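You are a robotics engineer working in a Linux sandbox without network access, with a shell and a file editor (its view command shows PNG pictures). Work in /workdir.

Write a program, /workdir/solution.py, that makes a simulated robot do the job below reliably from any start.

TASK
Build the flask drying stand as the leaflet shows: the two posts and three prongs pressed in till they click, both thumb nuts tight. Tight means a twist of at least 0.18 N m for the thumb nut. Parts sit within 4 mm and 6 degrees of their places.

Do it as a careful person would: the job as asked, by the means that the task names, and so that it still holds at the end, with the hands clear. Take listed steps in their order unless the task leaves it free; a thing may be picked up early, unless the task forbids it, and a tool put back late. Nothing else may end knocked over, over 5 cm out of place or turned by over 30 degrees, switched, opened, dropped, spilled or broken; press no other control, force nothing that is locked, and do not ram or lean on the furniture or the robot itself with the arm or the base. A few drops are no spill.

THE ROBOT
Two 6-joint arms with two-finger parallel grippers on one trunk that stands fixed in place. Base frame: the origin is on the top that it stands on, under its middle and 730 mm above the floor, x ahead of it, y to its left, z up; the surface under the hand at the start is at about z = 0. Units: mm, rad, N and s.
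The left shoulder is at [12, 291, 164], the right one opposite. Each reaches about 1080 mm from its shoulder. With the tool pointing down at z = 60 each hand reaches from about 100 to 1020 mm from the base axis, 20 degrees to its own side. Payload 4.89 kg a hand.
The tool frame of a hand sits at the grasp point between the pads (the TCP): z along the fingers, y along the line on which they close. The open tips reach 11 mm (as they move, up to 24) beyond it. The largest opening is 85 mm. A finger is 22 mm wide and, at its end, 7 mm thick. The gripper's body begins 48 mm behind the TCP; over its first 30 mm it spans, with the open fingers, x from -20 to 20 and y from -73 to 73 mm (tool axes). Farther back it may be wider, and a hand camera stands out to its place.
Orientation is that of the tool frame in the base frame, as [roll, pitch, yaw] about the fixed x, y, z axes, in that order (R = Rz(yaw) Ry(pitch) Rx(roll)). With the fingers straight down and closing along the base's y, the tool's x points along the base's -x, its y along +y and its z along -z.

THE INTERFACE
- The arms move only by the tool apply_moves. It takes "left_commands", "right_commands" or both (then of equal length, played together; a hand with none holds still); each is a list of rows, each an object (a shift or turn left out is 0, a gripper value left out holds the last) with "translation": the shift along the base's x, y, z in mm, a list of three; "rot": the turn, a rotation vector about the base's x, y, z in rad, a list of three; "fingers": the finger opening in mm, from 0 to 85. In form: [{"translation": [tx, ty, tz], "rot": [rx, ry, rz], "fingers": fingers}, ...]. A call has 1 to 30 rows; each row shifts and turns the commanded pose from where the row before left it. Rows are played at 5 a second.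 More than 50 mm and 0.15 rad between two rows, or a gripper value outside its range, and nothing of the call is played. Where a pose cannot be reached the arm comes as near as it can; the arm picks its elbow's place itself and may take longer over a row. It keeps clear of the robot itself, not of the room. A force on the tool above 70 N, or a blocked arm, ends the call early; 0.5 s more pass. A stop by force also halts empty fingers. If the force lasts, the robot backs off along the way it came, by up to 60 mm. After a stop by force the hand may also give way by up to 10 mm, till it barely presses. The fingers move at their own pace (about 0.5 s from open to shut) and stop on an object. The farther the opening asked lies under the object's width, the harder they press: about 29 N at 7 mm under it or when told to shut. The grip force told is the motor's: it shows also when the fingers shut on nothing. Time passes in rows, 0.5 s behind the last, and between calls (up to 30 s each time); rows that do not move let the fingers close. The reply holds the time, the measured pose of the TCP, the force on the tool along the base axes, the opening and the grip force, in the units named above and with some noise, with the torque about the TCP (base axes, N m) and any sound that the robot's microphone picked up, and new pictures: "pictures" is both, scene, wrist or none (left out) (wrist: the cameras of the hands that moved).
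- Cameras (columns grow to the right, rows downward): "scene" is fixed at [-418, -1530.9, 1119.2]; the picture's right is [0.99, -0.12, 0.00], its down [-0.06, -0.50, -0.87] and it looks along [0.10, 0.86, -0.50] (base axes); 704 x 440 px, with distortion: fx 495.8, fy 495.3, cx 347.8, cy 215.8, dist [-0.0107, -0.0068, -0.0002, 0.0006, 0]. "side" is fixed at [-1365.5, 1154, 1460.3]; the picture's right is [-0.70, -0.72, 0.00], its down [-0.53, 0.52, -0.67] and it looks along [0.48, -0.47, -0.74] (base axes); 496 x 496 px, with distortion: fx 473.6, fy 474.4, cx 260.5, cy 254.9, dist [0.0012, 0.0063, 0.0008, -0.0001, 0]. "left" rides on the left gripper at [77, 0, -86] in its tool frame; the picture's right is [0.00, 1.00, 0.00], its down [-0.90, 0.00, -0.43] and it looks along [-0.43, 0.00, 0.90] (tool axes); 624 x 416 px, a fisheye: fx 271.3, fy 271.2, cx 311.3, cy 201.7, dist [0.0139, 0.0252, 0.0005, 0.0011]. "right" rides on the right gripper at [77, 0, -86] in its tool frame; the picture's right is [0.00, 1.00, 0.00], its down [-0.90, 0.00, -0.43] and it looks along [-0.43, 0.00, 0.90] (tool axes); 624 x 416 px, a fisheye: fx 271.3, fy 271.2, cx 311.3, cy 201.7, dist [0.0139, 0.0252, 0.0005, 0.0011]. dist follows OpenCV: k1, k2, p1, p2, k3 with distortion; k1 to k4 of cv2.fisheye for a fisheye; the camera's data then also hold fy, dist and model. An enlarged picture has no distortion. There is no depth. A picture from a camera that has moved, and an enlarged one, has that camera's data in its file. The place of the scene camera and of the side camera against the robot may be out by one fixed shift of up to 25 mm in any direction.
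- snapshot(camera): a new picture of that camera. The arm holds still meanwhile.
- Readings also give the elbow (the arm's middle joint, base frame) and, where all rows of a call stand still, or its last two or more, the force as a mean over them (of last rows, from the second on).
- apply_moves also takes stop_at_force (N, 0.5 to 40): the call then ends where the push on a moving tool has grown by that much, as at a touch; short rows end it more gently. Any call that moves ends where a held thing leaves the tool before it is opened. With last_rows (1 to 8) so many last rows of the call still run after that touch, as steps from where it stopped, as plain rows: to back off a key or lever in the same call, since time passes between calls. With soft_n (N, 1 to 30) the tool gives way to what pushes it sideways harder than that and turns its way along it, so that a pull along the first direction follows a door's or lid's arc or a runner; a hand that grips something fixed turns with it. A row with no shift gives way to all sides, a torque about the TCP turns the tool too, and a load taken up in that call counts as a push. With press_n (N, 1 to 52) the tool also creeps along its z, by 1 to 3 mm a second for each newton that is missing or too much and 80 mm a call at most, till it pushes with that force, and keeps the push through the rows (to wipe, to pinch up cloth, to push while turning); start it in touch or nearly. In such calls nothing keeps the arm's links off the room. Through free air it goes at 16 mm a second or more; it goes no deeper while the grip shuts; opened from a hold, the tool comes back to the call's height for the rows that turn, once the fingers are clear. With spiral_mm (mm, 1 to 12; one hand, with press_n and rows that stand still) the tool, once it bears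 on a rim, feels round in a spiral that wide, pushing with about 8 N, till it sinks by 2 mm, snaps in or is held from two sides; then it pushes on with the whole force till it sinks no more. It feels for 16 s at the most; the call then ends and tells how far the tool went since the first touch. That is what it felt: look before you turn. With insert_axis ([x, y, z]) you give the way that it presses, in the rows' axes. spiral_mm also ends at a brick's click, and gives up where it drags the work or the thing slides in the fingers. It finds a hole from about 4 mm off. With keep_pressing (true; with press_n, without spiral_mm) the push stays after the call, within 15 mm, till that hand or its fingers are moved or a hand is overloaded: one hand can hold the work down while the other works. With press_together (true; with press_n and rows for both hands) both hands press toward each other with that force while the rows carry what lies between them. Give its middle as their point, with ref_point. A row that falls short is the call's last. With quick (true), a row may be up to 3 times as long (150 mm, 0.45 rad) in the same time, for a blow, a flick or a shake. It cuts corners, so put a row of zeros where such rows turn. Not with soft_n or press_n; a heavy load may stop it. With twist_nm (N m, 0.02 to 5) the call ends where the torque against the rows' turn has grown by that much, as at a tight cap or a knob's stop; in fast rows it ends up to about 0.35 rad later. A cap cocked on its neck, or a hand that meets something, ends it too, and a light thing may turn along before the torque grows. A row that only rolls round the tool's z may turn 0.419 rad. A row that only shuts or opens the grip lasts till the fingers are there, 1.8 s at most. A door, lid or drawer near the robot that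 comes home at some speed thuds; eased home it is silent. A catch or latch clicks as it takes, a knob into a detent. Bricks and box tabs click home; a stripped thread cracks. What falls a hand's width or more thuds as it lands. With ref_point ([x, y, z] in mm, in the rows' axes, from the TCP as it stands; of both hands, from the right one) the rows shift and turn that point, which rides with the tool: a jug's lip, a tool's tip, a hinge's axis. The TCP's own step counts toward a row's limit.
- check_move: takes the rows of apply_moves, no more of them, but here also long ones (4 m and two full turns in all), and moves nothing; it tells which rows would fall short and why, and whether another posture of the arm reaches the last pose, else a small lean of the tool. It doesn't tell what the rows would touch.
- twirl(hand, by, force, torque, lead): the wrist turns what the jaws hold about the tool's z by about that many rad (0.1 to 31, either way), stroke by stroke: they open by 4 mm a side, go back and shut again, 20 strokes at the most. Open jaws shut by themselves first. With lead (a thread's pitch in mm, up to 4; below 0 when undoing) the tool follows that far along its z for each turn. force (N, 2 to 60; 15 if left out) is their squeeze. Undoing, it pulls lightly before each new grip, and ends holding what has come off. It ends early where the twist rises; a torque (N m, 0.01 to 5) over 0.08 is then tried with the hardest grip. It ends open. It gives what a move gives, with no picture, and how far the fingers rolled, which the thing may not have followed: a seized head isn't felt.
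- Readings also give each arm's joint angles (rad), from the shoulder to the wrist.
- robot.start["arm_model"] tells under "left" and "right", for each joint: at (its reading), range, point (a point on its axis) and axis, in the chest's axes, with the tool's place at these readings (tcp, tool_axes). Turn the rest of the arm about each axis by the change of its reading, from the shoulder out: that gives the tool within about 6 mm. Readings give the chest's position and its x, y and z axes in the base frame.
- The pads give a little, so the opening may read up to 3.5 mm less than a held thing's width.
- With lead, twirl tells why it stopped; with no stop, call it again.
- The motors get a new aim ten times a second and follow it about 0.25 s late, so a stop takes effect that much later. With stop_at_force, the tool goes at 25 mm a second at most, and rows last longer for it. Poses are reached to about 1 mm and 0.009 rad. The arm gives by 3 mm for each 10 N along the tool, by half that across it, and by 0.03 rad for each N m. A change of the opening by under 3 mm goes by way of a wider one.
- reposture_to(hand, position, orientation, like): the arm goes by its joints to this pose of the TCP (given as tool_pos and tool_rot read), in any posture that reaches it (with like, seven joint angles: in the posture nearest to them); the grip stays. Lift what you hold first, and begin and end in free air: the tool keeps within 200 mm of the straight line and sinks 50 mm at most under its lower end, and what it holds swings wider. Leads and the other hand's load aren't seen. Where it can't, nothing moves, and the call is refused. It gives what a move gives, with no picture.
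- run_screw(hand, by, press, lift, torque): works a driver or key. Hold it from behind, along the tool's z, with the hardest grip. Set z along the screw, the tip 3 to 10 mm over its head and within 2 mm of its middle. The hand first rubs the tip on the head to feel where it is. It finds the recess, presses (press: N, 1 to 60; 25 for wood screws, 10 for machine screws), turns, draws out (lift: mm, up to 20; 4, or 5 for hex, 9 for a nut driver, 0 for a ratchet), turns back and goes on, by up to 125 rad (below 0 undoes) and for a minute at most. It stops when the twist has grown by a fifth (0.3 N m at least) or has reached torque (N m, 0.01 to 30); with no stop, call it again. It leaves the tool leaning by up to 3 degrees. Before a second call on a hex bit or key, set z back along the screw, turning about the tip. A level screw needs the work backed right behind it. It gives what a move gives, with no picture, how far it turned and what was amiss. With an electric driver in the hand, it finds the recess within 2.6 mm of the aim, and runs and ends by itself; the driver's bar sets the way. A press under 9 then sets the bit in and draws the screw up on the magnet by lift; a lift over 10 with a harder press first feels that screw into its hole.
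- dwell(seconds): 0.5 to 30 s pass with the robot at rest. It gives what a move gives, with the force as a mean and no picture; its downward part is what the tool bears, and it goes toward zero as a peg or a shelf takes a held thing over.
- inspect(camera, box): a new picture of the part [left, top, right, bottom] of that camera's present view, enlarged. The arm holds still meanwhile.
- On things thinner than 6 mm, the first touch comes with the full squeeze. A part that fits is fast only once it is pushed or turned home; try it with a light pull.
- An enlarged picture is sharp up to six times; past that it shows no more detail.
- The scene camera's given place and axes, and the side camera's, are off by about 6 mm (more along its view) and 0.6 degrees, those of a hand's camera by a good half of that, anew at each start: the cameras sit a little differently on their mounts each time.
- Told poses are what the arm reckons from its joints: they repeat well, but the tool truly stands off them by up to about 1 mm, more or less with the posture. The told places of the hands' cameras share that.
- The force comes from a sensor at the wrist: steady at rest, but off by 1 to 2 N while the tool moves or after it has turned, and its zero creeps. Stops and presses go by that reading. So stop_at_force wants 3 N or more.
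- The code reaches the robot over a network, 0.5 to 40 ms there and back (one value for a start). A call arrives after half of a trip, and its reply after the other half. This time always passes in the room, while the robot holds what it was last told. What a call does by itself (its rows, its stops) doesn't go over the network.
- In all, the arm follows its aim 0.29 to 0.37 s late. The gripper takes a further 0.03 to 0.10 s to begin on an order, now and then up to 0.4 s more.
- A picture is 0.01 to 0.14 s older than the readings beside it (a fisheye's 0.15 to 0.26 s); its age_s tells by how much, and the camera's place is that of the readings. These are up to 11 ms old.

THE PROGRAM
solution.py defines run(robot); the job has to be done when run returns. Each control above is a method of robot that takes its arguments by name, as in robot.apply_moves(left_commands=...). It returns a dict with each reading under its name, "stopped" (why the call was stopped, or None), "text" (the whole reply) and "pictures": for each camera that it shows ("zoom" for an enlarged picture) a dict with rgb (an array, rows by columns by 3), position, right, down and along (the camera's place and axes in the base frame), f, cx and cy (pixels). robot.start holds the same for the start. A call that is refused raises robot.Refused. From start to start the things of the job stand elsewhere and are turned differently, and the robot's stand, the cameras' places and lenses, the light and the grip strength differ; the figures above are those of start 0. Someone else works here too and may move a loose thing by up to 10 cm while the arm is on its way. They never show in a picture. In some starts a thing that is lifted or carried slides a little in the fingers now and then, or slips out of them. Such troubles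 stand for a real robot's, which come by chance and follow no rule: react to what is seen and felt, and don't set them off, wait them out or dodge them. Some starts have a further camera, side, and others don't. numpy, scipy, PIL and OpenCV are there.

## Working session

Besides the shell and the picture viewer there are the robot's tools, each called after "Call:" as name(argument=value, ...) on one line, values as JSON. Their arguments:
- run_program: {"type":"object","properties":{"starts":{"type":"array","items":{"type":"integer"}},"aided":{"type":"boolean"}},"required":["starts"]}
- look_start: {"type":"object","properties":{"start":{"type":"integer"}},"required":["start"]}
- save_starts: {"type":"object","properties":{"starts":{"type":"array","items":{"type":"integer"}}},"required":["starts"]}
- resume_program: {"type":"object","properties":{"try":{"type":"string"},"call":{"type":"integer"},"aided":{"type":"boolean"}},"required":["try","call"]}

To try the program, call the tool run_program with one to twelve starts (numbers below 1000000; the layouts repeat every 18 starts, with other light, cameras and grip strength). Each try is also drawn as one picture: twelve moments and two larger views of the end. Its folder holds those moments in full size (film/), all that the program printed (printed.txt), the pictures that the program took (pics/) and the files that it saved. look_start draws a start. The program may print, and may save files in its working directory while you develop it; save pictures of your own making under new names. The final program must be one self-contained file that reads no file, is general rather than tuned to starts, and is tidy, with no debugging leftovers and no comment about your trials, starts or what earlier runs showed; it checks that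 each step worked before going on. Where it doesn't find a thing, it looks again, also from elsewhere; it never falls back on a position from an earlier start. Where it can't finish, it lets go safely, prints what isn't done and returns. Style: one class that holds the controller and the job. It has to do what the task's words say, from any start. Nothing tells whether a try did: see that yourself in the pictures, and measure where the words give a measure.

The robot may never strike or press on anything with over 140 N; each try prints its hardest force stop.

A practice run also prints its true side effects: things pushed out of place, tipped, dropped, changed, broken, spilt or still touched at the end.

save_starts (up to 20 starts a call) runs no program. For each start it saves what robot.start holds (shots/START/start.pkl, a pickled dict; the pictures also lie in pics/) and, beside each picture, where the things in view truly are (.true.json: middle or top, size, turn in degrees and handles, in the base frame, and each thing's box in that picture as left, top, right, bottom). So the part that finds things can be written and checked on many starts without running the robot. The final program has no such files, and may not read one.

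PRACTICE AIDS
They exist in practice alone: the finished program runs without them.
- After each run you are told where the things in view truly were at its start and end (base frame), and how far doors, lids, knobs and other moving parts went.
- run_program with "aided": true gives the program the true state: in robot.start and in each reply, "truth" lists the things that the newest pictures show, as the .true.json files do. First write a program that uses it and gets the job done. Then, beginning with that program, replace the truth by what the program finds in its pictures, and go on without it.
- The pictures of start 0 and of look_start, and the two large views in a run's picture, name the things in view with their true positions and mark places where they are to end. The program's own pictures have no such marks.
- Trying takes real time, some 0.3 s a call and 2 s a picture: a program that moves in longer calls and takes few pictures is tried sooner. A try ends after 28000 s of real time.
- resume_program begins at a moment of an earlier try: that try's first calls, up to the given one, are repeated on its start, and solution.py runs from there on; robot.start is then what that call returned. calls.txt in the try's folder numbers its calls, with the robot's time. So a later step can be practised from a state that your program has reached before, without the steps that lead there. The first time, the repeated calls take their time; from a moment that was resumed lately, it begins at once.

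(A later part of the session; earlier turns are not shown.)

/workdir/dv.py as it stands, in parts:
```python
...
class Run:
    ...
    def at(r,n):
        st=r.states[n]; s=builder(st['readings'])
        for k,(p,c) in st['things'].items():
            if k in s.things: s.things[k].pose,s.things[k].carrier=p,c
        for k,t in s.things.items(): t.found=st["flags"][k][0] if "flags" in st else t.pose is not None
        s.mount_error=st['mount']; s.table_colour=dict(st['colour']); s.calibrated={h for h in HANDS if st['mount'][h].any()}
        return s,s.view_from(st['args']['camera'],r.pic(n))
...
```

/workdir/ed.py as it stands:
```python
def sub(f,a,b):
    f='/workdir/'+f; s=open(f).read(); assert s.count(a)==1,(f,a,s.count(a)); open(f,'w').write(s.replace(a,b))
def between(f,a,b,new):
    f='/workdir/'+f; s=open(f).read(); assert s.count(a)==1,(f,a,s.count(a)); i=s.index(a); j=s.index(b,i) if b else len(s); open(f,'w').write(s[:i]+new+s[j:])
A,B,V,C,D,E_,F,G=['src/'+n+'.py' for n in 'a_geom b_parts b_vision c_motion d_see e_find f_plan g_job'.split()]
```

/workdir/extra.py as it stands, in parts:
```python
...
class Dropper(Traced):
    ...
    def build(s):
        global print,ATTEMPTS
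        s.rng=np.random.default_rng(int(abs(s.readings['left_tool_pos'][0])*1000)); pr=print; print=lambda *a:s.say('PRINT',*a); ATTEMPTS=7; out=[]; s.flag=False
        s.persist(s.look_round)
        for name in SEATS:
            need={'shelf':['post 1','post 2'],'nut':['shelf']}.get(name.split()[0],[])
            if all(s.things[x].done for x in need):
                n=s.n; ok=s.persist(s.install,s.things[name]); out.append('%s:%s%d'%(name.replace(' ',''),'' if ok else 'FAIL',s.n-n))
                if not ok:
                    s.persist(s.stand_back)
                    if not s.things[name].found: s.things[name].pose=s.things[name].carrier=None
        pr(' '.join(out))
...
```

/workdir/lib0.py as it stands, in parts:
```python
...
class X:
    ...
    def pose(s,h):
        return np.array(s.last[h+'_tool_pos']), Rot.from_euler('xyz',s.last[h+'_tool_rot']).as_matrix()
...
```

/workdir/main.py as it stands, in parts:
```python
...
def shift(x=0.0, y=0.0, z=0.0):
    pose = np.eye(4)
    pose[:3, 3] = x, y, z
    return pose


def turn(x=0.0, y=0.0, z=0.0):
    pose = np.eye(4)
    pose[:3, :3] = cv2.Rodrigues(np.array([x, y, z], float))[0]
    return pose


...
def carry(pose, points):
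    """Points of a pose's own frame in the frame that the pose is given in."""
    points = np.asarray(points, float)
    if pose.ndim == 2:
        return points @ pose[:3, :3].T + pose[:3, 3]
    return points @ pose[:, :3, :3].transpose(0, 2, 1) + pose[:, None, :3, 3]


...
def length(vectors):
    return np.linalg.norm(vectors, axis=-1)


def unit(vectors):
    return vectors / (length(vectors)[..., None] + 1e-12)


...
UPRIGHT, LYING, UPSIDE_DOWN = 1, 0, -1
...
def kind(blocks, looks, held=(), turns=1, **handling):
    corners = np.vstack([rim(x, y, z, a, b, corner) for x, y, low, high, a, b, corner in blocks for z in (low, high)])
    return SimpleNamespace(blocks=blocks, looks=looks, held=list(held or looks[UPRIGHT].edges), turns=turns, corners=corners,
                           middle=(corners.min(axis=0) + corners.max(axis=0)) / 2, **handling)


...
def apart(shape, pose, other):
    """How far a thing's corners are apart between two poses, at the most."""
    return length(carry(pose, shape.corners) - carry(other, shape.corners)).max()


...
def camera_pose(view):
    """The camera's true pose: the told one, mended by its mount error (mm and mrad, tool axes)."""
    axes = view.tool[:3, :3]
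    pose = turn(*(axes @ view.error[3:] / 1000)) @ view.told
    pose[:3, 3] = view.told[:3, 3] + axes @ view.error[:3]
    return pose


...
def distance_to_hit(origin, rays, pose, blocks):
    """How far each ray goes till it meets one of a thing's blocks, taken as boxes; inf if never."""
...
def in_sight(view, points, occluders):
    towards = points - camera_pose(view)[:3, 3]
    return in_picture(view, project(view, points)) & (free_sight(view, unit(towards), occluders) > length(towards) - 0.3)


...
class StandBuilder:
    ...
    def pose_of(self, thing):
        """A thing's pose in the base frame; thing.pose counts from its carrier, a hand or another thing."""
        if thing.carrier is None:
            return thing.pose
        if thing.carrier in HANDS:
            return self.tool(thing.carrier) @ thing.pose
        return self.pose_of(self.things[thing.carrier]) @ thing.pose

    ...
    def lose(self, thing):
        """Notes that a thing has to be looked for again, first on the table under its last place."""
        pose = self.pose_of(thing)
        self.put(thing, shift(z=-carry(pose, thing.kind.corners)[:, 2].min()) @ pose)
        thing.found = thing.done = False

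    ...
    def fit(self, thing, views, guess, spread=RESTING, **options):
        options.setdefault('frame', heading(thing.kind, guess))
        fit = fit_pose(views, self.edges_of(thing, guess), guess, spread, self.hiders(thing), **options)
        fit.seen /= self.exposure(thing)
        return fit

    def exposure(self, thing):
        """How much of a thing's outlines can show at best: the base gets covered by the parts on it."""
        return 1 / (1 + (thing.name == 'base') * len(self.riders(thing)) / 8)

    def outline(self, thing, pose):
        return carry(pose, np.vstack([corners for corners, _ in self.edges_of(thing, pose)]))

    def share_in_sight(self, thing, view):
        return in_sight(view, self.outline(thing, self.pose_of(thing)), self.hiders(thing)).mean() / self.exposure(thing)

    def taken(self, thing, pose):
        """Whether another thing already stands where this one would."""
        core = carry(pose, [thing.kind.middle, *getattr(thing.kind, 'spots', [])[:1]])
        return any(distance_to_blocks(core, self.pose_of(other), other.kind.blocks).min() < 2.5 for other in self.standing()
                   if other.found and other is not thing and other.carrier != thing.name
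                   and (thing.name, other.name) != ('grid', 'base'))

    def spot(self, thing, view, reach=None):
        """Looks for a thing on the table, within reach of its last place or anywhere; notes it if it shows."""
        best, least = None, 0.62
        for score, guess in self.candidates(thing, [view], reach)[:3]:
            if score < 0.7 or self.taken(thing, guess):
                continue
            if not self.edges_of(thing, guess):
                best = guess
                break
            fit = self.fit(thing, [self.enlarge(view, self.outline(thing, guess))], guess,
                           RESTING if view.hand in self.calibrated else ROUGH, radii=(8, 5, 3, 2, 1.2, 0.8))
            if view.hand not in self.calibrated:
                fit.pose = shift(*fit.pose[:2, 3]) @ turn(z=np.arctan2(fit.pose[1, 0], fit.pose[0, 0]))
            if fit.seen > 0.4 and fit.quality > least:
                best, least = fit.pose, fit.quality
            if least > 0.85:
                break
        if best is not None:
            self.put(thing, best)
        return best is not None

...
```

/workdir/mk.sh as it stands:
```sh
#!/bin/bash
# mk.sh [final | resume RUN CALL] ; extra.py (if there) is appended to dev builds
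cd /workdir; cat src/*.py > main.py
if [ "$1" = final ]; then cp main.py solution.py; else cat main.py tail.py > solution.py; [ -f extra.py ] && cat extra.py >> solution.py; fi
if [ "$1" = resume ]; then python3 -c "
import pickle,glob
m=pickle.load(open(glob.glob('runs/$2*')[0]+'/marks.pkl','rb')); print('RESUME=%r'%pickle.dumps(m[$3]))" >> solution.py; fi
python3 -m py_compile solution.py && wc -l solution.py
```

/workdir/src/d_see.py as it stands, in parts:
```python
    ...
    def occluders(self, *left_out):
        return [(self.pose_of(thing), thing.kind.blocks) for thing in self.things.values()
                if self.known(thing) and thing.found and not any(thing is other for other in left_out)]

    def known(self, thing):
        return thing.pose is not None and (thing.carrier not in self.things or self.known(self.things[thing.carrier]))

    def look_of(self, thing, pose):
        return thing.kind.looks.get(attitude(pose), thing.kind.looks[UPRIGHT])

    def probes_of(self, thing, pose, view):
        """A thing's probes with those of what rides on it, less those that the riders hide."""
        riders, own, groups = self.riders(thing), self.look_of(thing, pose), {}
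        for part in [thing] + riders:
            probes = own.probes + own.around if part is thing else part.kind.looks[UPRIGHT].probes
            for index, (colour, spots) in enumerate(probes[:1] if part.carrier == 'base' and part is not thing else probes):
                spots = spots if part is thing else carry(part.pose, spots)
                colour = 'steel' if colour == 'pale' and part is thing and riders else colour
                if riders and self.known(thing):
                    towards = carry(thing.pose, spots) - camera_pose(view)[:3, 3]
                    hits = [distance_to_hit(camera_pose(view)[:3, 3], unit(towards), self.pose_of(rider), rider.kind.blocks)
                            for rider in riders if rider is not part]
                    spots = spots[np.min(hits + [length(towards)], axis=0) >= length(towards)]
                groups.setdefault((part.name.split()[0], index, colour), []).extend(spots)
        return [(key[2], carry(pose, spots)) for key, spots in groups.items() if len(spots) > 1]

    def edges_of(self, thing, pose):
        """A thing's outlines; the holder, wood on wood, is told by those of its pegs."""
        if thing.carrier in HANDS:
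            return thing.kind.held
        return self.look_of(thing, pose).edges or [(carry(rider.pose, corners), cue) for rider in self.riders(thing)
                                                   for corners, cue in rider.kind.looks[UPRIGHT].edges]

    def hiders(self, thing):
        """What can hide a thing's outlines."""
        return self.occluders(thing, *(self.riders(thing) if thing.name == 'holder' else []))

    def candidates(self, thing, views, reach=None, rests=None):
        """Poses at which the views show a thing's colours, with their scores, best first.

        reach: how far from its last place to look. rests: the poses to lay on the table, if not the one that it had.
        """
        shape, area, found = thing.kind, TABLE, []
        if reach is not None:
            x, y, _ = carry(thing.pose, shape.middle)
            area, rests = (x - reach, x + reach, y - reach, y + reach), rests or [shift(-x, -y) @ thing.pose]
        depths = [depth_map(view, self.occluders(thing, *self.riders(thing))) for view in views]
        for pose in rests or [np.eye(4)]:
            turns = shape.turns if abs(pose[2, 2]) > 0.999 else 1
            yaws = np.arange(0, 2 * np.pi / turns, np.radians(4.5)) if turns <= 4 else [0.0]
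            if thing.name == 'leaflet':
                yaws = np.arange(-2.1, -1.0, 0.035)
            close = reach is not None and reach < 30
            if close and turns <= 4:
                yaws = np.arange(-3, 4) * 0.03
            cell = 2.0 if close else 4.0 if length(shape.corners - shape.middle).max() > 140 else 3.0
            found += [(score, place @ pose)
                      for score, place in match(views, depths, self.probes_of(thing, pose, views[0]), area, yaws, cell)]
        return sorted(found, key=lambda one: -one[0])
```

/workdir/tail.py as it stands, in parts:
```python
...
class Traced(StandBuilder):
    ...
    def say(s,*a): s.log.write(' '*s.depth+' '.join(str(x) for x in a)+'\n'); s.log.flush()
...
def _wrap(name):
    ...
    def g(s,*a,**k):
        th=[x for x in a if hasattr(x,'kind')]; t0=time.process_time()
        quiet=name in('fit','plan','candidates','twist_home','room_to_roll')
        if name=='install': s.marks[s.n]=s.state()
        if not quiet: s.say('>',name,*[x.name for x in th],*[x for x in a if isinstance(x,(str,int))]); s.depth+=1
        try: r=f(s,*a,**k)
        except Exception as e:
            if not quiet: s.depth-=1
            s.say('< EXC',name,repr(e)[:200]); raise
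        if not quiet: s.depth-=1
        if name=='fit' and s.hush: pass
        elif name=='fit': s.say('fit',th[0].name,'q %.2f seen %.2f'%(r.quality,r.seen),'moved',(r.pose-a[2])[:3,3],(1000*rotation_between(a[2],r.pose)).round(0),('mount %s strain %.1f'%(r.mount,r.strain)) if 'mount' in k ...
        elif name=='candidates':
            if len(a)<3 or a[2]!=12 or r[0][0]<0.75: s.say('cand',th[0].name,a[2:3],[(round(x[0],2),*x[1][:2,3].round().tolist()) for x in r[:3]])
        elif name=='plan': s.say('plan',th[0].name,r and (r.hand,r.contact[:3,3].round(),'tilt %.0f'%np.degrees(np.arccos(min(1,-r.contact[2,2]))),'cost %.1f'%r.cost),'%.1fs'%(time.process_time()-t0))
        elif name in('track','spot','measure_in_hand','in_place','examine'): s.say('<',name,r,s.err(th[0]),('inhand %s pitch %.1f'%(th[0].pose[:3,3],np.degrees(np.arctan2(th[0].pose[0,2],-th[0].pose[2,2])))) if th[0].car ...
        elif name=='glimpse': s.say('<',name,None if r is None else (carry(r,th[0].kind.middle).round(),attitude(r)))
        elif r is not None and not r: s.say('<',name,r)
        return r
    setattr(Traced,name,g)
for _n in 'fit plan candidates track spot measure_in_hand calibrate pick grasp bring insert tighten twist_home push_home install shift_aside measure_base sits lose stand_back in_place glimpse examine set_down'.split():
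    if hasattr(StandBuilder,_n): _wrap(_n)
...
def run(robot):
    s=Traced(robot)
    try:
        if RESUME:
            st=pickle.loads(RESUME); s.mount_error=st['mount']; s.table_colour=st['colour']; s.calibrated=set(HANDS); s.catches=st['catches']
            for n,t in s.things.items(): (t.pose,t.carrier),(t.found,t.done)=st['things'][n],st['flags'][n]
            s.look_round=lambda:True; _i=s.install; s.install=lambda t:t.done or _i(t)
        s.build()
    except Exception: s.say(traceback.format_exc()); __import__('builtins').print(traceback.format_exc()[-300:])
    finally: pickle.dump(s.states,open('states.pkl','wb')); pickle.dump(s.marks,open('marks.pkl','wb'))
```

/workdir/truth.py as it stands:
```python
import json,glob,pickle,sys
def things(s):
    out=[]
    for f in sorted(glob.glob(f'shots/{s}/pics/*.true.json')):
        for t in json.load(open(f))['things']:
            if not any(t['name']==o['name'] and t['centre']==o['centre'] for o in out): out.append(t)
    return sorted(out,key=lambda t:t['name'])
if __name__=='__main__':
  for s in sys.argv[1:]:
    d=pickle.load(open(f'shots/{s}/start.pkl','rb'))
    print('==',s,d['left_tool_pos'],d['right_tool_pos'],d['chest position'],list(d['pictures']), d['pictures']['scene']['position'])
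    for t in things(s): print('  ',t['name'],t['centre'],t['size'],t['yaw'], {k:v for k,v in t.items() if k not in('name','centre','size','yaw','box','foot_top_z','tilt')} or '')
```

```bash
cd /workdir; python3 - <<'E'
from ed import *
between(D,"    def probes_of(self","    def edges_of(",'''    def probes_of(self, thing, pose, view):
        """A thing's probes with those of what rides on it, less those that the riders hide."""
        riders, own, groups = self.riders(thing), self.look_of(thing, pose), {}
        eye, covered = camera_pose(view)[:3, 3], thing.name == 'base' and len(riders) > 0
        for part in [thing] + riders:
            probes = own.probes + own.around if part is thing else part.kind.looks[UPRIGHT].probes[:1 if covered else None]
            for index, (colour, spots) in enumerate(probes):
                spots = spots if part is thing else carry(part.pose, spots)
                if riders and self.known(thing):
                    towards = carry(thing.pose, spots) - eye
                    hits = [distance_to_hit(eye, unit(towards), self.pose_of(rider), rider.kind.blocks)
                            for rider in riders if rider is not part]
                    spots = spots[np.min(hits + [length(towards)], axis=0) >= length(towards)]
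                if covered:
                    key = ('steel' if part is thing and colour == 'pale' else colour,)
                else:
                    key = (colour, part.name.split()[0], index)
                groups.setdefault(key, []).extend(spots)
        return [(key[0], carry(pose, spots)) for key, spots in groups.items() if len(spots) > 1]

''')
sub(E_,"            if score < 0.7 or self.taken(thing, guess):","            if score < 0.5 + 0.2 * self.exposure(thing) or self.taken(thing, guess):")
E
cat > bw3.py <<'E'
from dv import *
part=int(sys.argv[1]); rows=[]; rng=np.random.default_rng(0)
for d in sorted(glob.glob('runs/020_*')+glob.glob('runs/022_*'))[part::2]:
    R=Run(os.path.basename(d)); out=[]
    ns=[n for n in sorted(R.files) if R.states[n]['control']=='snapshot' and R.states[n]['things']['grid'][1]=='base' and R.states[n]['things']['base'][0] is not None and R.states[n]['readings'][R.states[n]['args']['camera']+'_tool_pos'][2]>200]
    for n in ns[3::max(1,len(ns)//9)]:
        s,v=R.at(n); b=s.things['base']; s.enlarge=lambda v,_:v
        if s.share_in_sight(b,v)<0.35 or length((v.tool-b.pose)[:2,3])>220: continue
        P=b.pose.copy(); b.pose=P@shift(*rng.uniform(-60,60,2))@turn(z=rng.uniform(-.4,.4))
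        c=s.candidates(b,[v],130)[0]; r=s.spot(b,v,130)
        out.append('%d:%.2f%s'%(len(s.riders(b)),c[0],'-(%d)'%n if not r else '' if apart(b.kind,b.pose,P)<5 else '!%d(%d)'%(apart(b.kind,b.pose,P),n)))
    print(d[5:],*out)
E
(python3 bw3.py 0 & python3 bw3.py 1; wait)
```

```text
020_start55
020_start57 2:0.91 3:0.64-(140) 4:0.89 5:0.72-(207) 5:0.52-(225) 6:0.56-(293) 6:0.44-(302) 7:0.84 8:0.84-(398) 9:0.88
020_start59 2:0.89 5:0.98 6:0.41-(364) 6:0.66-(385) 7:0.96 8:0.91-(523) 9:0.72-(556)
020_start61 2:0.86 3:0.67 7:0.94 8:0.73-(436) 9:0.87
020_start63 2:0.87 5:0.69-(218) 6:0.65-(287) 6:0.55-(323) 8:0.90-(424) 9:0.87-(454)
020_start65
022_start67 2:0.92 5:0.90-(853) 5:0.88
022_start69 7:0.87 9:0.87-(763) 9:0.90-(852) 9:0.89-(918)
022_start71 3:0.84 3:0.90 3:0.64-(1158) 3:0.68 3:0.94 3:0.94
022_start73 3:0.97 5:0.68-(322) 6:0.67 6:0.92
022_start75 1:0.91 3:0.64-(322)
022_start77 1:0.92 1:0.90 1:0.92 1:0.88 1:0.93 1:0.83-(569) 3:0.86
020_start54 2:0.89 4:0.93-(258) 5:0.62-(291) 6:0.56-(364) 7:0.93-(429) 9:0.91-(504)
020_start56 2:0.89 6:0.53-(286) 6:0.68 6:0.54-(369) 6:0.57-(402) 6:0.85
020_start58 2:0.87
020_start60 2:0.88 3:0.63-(157) 4:0.89 4:0.39-(204) 5:0.77 6:0.70 6:0.62-(310) 9:0.96
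020_start62 2:0.89 4:0.36-(186) 5:0.63-(214) 7:0.81-(351) 9:0.90-(427)
020_start64 3:0.62-(215) 7:0.78 8:0.89-(497) 10:0.55-(541) 9:0.85-(556) 9:0.68-(571)
022_start66 1:0.86-(138) 2:0.92 2:0.93 2:0.93 2:0.93-(1290) 4:0.95-(1507)
022_start68 1:0.60-(186) 3:0.94 3:0.96 3:0.89 3:0.94
022_start70 2:0.87 3:0.64-(195) 4:0.66 5:0.90
022_start72 2:0.88 5:0.95-(359) 5:0.93 5:0.84-(951) 5:0.89 5:0.76-(1604)
022_start74 1:0.57-(112) 3:0.90-(270) 3:0.93-(300) 4:0.79!5(465)
022_start76 2:0.92 5:0.97 5:0.94 5:0.93-(786) 8:0.89
```

```bash
cd /workdir; grep -n "hiders" src/*.py; python3 - <<'E'
from ed import *
between(D,"    def hiders(self","    def candidates(",'''    def hiders(self, thing, pose):
        """What can hide the outlines of a thing at this pose."""
        riders = self.riders(thing)
        return self.occluders(thing, *riders) + [(pose @ rider.pose, rider.kind.blocks) for rider in riders
                                                 if thing.name != 'holder']

''')
sub(E_,"guess, spread, self.hiders(thing), **options)","guess, spread, self.hiders(thing, guess), **options)")
sub(E_,"""        return in_sight(view, self.outline(thing, self.pose_of(thing)), self.hiders(thing)).mean() / self.exposure(thing)""","""        pose = self.pose_of(thing)
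        return in_sight(view, self.outline(thing, pose), self.hiders(thing, pose)).mean() / self.exposure(thing)""")
E
(python3 bw3.py 0 & python3 bw3.py 1; wait)
```

```text
src/d_see.py:73:    def hiders(self, thing):
src/e_find.py:6:        fit = fit_pose(views, self.edges_of(thing, guess), guess, spread, self.hiders(thing), **options)
src/e_find.py:18:        return in_sight(view, self.outline(thing, self.pose_of(thing)), self.hiders(thing)).mean() / self.exposure(thing)
020_start55
020_start57 2:0.91 3:0.64-(140) 4:0.89 5:0.72!5(207) 5:0.52-(225) 6:0.56-(293) 6:0.44-(302) 7:0.84 8:0.84 9:0.88
020_start59 2:0.89 5:0.98 6:0.41-(364) 6:0.66-(385) 7:0.96 8:0.91 9:0.72
020_start61 2:0.86 3:0.67 7:0.94 8:0.73 9:0.87
020_start63 2:0.87 5:0.69 6:0.65 6:0.55-(323) 8:0.90 9:0.87
020_start65
022_start67 2:0.92 5:0.90 5:0.88
022_start69 7:0.87 9:0.87 9:0.90 9:0.89
022_start71 3:0.84 3:0.90 3:0.64-(1158) 3:0.68 3:0.94 3:0.94
022_start73 3:0.97 5:0.68-(322) 6:0.67-(451) 6:0.92
022_start75 1:0.91 3:0.64-(322)
022_start77 1:0.92 1:0.90 1:0.92 1:0.88 1:0.93 1:0.83-(569) 3:0.86
020_start54 2:0.89 4:0.93 5:0.62-(291) 6:0.56-(364) 7:0.93-(429) 9:0.91
020_start56 2:0.89 6:0.53-(286) 6:0.68 6:0.54-(369) 6:0.57-(402) 6:0.85
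020_start58 2:0.87
020_start60 2:0.88 3:0.63-(157) 4:0.89 4:0.39-(204) 5:0.77 6:0.70 6:0.62-(310) 9:0.96
020_start62 2:0.89 4:0.36-(186) 5:0.63-(214) 7:0.81 9:0.90
020_start64 3:0.62-(215) 7:0.78 8:0.89 10:0.55-(541) 9:0.85 9:0.68
022_start66 1:0.86 2:0.92 2:0.93 2:0.93 2:0.93 4:0.95
022_start68 1:0.60-(186) 3:0.94 3:0.96 3:0.89 3:0.94
022_start70 2:0.87 3:0.64-(195) 4:0.66 5:0.90
022_start72 2:0.88 5:0.95 5:0.93 5:0.84!5(951) 5:0.89 5:0.76
022_start74 1:0.57-(112) 3:0.90 3:0.93 4:0.79
022_start76 2:0.92 5:0.97 5:0.94 5:0.93-(786) 8:0.89
```

```bash
cd /workdir; mv extra.py extra_drop2.py; sed -i "s/glimpse examine set_down'/glimpse examine set_down nudge plan_push'/; s/quiet=name in('fit','plan'/quiet=name in('plan_push','fit','plan'/" tail.py
python3 - <<'E'
s=open('/workdir/tail.py').read()
s=s.replace("        elif name=='glimpse':","        elif name=='plan_push': s.say('plan_push',th[0].name,r and (r.hand,r.point.round(),r.way,r.stroke,'gain %.0f'%r.gain),'%.1fs'%(time.process_time()-t0))\n        elif name=='glimpse':")
s=s.replace("    s=Traced(robot)\n","    global print\n    s=Traced(robot); _p=print; print=lambda *a:(s.say('PRINT',*a),_p(*a))\n")
open('/workdir/tail.py','w').write(s)
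E
./mk.sh; cat /tmp/sm/sm.py; cat fk.py | head -60
```

```text
1971 solution.py
import sys,pickle; sys.path.insert(0,'/workdir')
import solution, numpy as np
from solution import *
st=pickle.load(open('/workdir/shots/0/start.pkl','rb'))
class Fake:
    class Refused(Exception): pass
    def __init__(f,start): f.start=start; f.r=dict(start); f.n=0
    def apply_moves(f,left_commands=None,right_commands=None,**k):
        r=f.r=dict(f.r); r['stopped']=None; r['text']=''; r['t']=0
        for h,rows in(('left',left_commands),('right',right_commands)):
            if not rows: continue
            T=shift(*r[h+'_tool_pos']); T[:3,:3]=Rotation.from_euler('xyz',r[h+'_tool_rot']).as_matrix()
            for w in rows:
                T[:3,3]+=w.get('translation',0); T[:3,:3]=turn(*w.get('rot',[0,0,0]))[:3,:3]@T[:3,:3]
            q=joints_for(h,T)[0]
            r[h+'_tool_pos']=T[:3,3]; r[h+'_tool_rot']=Rotation.from_matrix(T[:3,:3]).as_euler('xyz'); r[h+'_joint angles']=np.insert(q,2,0)
        return r
    def snapshot(f,camera):
        f.n+=1
        if f.n>3: raise KeyError('enough')
        return f.r
    def inspect(f,camera,box): return dict(f.r,pictures={'zoom':f.r['pictures'][camera]})
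solution.run(Fake(st))
from p1 import *
class Fake:
    class Refused(Exception): pass
    def __init__(f,start): f.start={k:v for k,v in start.items() if k!='pictures'}; f.r=dict(f.start); f.rows=0
    def apply_moves(f,left_commands=None,right_commands=None,**k):
        r=f.r=dict(f.r); r['stopped']=None
        for h,rows in(('left',left_commands),('right',right_commands)):
            if not rows: continue
            T=shift(*r[h+'_tool_pos']); T[:3,:3]=Rotation.from_euler('xyz',r[h+'_tool_rot']).as_matrix()
            for w in rows:
                f.rows+=1; T[:3,3]+=w.get('translation',0); T[:3,:3]=turn(*w.get('rot',[0,0,0]))[:3,:3]@T[:3,:3]
                if 'fingers' in w: r[h+'_finger_gap']=w['fingers']
            q=joints_for(h,T)[0]
            if not np.isfinite(q).all(): r['stopped']='unreachable'; continue
            r[h+'_tool_pos']=T[:3,3]; r[h+'_tool_rot']=Rotation.from_matrix(T[:3,:3]).as_euler('xyz'); r[h+'_joint angles']=np.insert(q,2,0)
        return r
HOLD={6:(425,-330,-95),11:(305,-446,-109),12:(290,-190,-90),5:(323,-235,-91)}
def fake(L):
    s=world(L); s.robot=Fake(s.readings)
    import glob
    for d in glob.glob('runs/016_start%d'%L):
        st=pickle.load(open(d+'/states.pkl','rb')); k=sorted(st)[30]; s.things['holder'].pose=st[k]['things']['holder'][0]
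    for t in s.things.values(): t.found=t.pose is not None
    for h in HANDS: s.move(h,shift(z=430-s.tool(h)[2,3])@s.tool(h))
    return s
def play(s,L,verbose=True):
    out=[]
    for h in HANDS:
        n=sum(s.reach(h,[q]) for q in s.views_over(h,s.things['base'].pose[:3,3],[235,370]))
        if n<5: out.append('calib %s %d'%(h,n))
    for name,seat in SEATS.items():
        th=s.things[name]; S=s.things['base'].pose@seat
        if th.pose is not None:
          for goal in [S]+s.free_places(th,UPRIGHT):
            p=s.plan(th,goal)
            if p: break
          if p is None: out.append(name+' NO PLAN')
          else:
            h=p.hand; s.follow(p.ways); tl=np.degrees(np.arccos(min(1,-p.contact[2,2])))
            if tl>1 or goal is not S or p.ways.gap<90 or p.grip[0,3]**2>100: out.append("%s %s t%.0f x%.0f gap%.0f%s"%(name,h[0],tl,p.grip[0,3],p.ways.gap,"" if goal is S else " aside"))
            s.set_gap(h,th.kind.width); s.move(h,p.contact); s.put(th,s.pose_of(th),h); s.move(h,p.above); s.rise(h)
            if not any(s.reach(h,q.postures) for q in s.settings(h,th,inverse(th.pose),goal,s.joints(h)[5])[:4]): out.append(name+' NO SET')
            s.set_gap(h,th.kind.width+OPENING)
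        th.pose=seat; th.carrier='base'
    s.stand_back()
    return out
if __name__=='__main__':
  for L in range(int(sys.argv[1]),18,2):
    s=fake(L); t=time.time(); out=play(s,L)
    print(L,out,'rows',s.robot.rows,'%.0fs'%(time.time()-t),s.joints('left')[:3],s.joints('right')[:3])
```

```bash
cd /tmp/sm; python3 sm.py 2>&1 | tail -3; tail -5 log.txt | cut -c1-160
```

```text
              ^^^^^^^^^^^^^^^^^^^^^^^^
KeyError: 'enough'

  File "/tmp/sm/sm.py", line 20, in snapshot
    if f.n>3: raise KeyError('enough')
              ^^^^^^^^^^^^^^^^^^^^^^^^
KeyError: 'enough'
```

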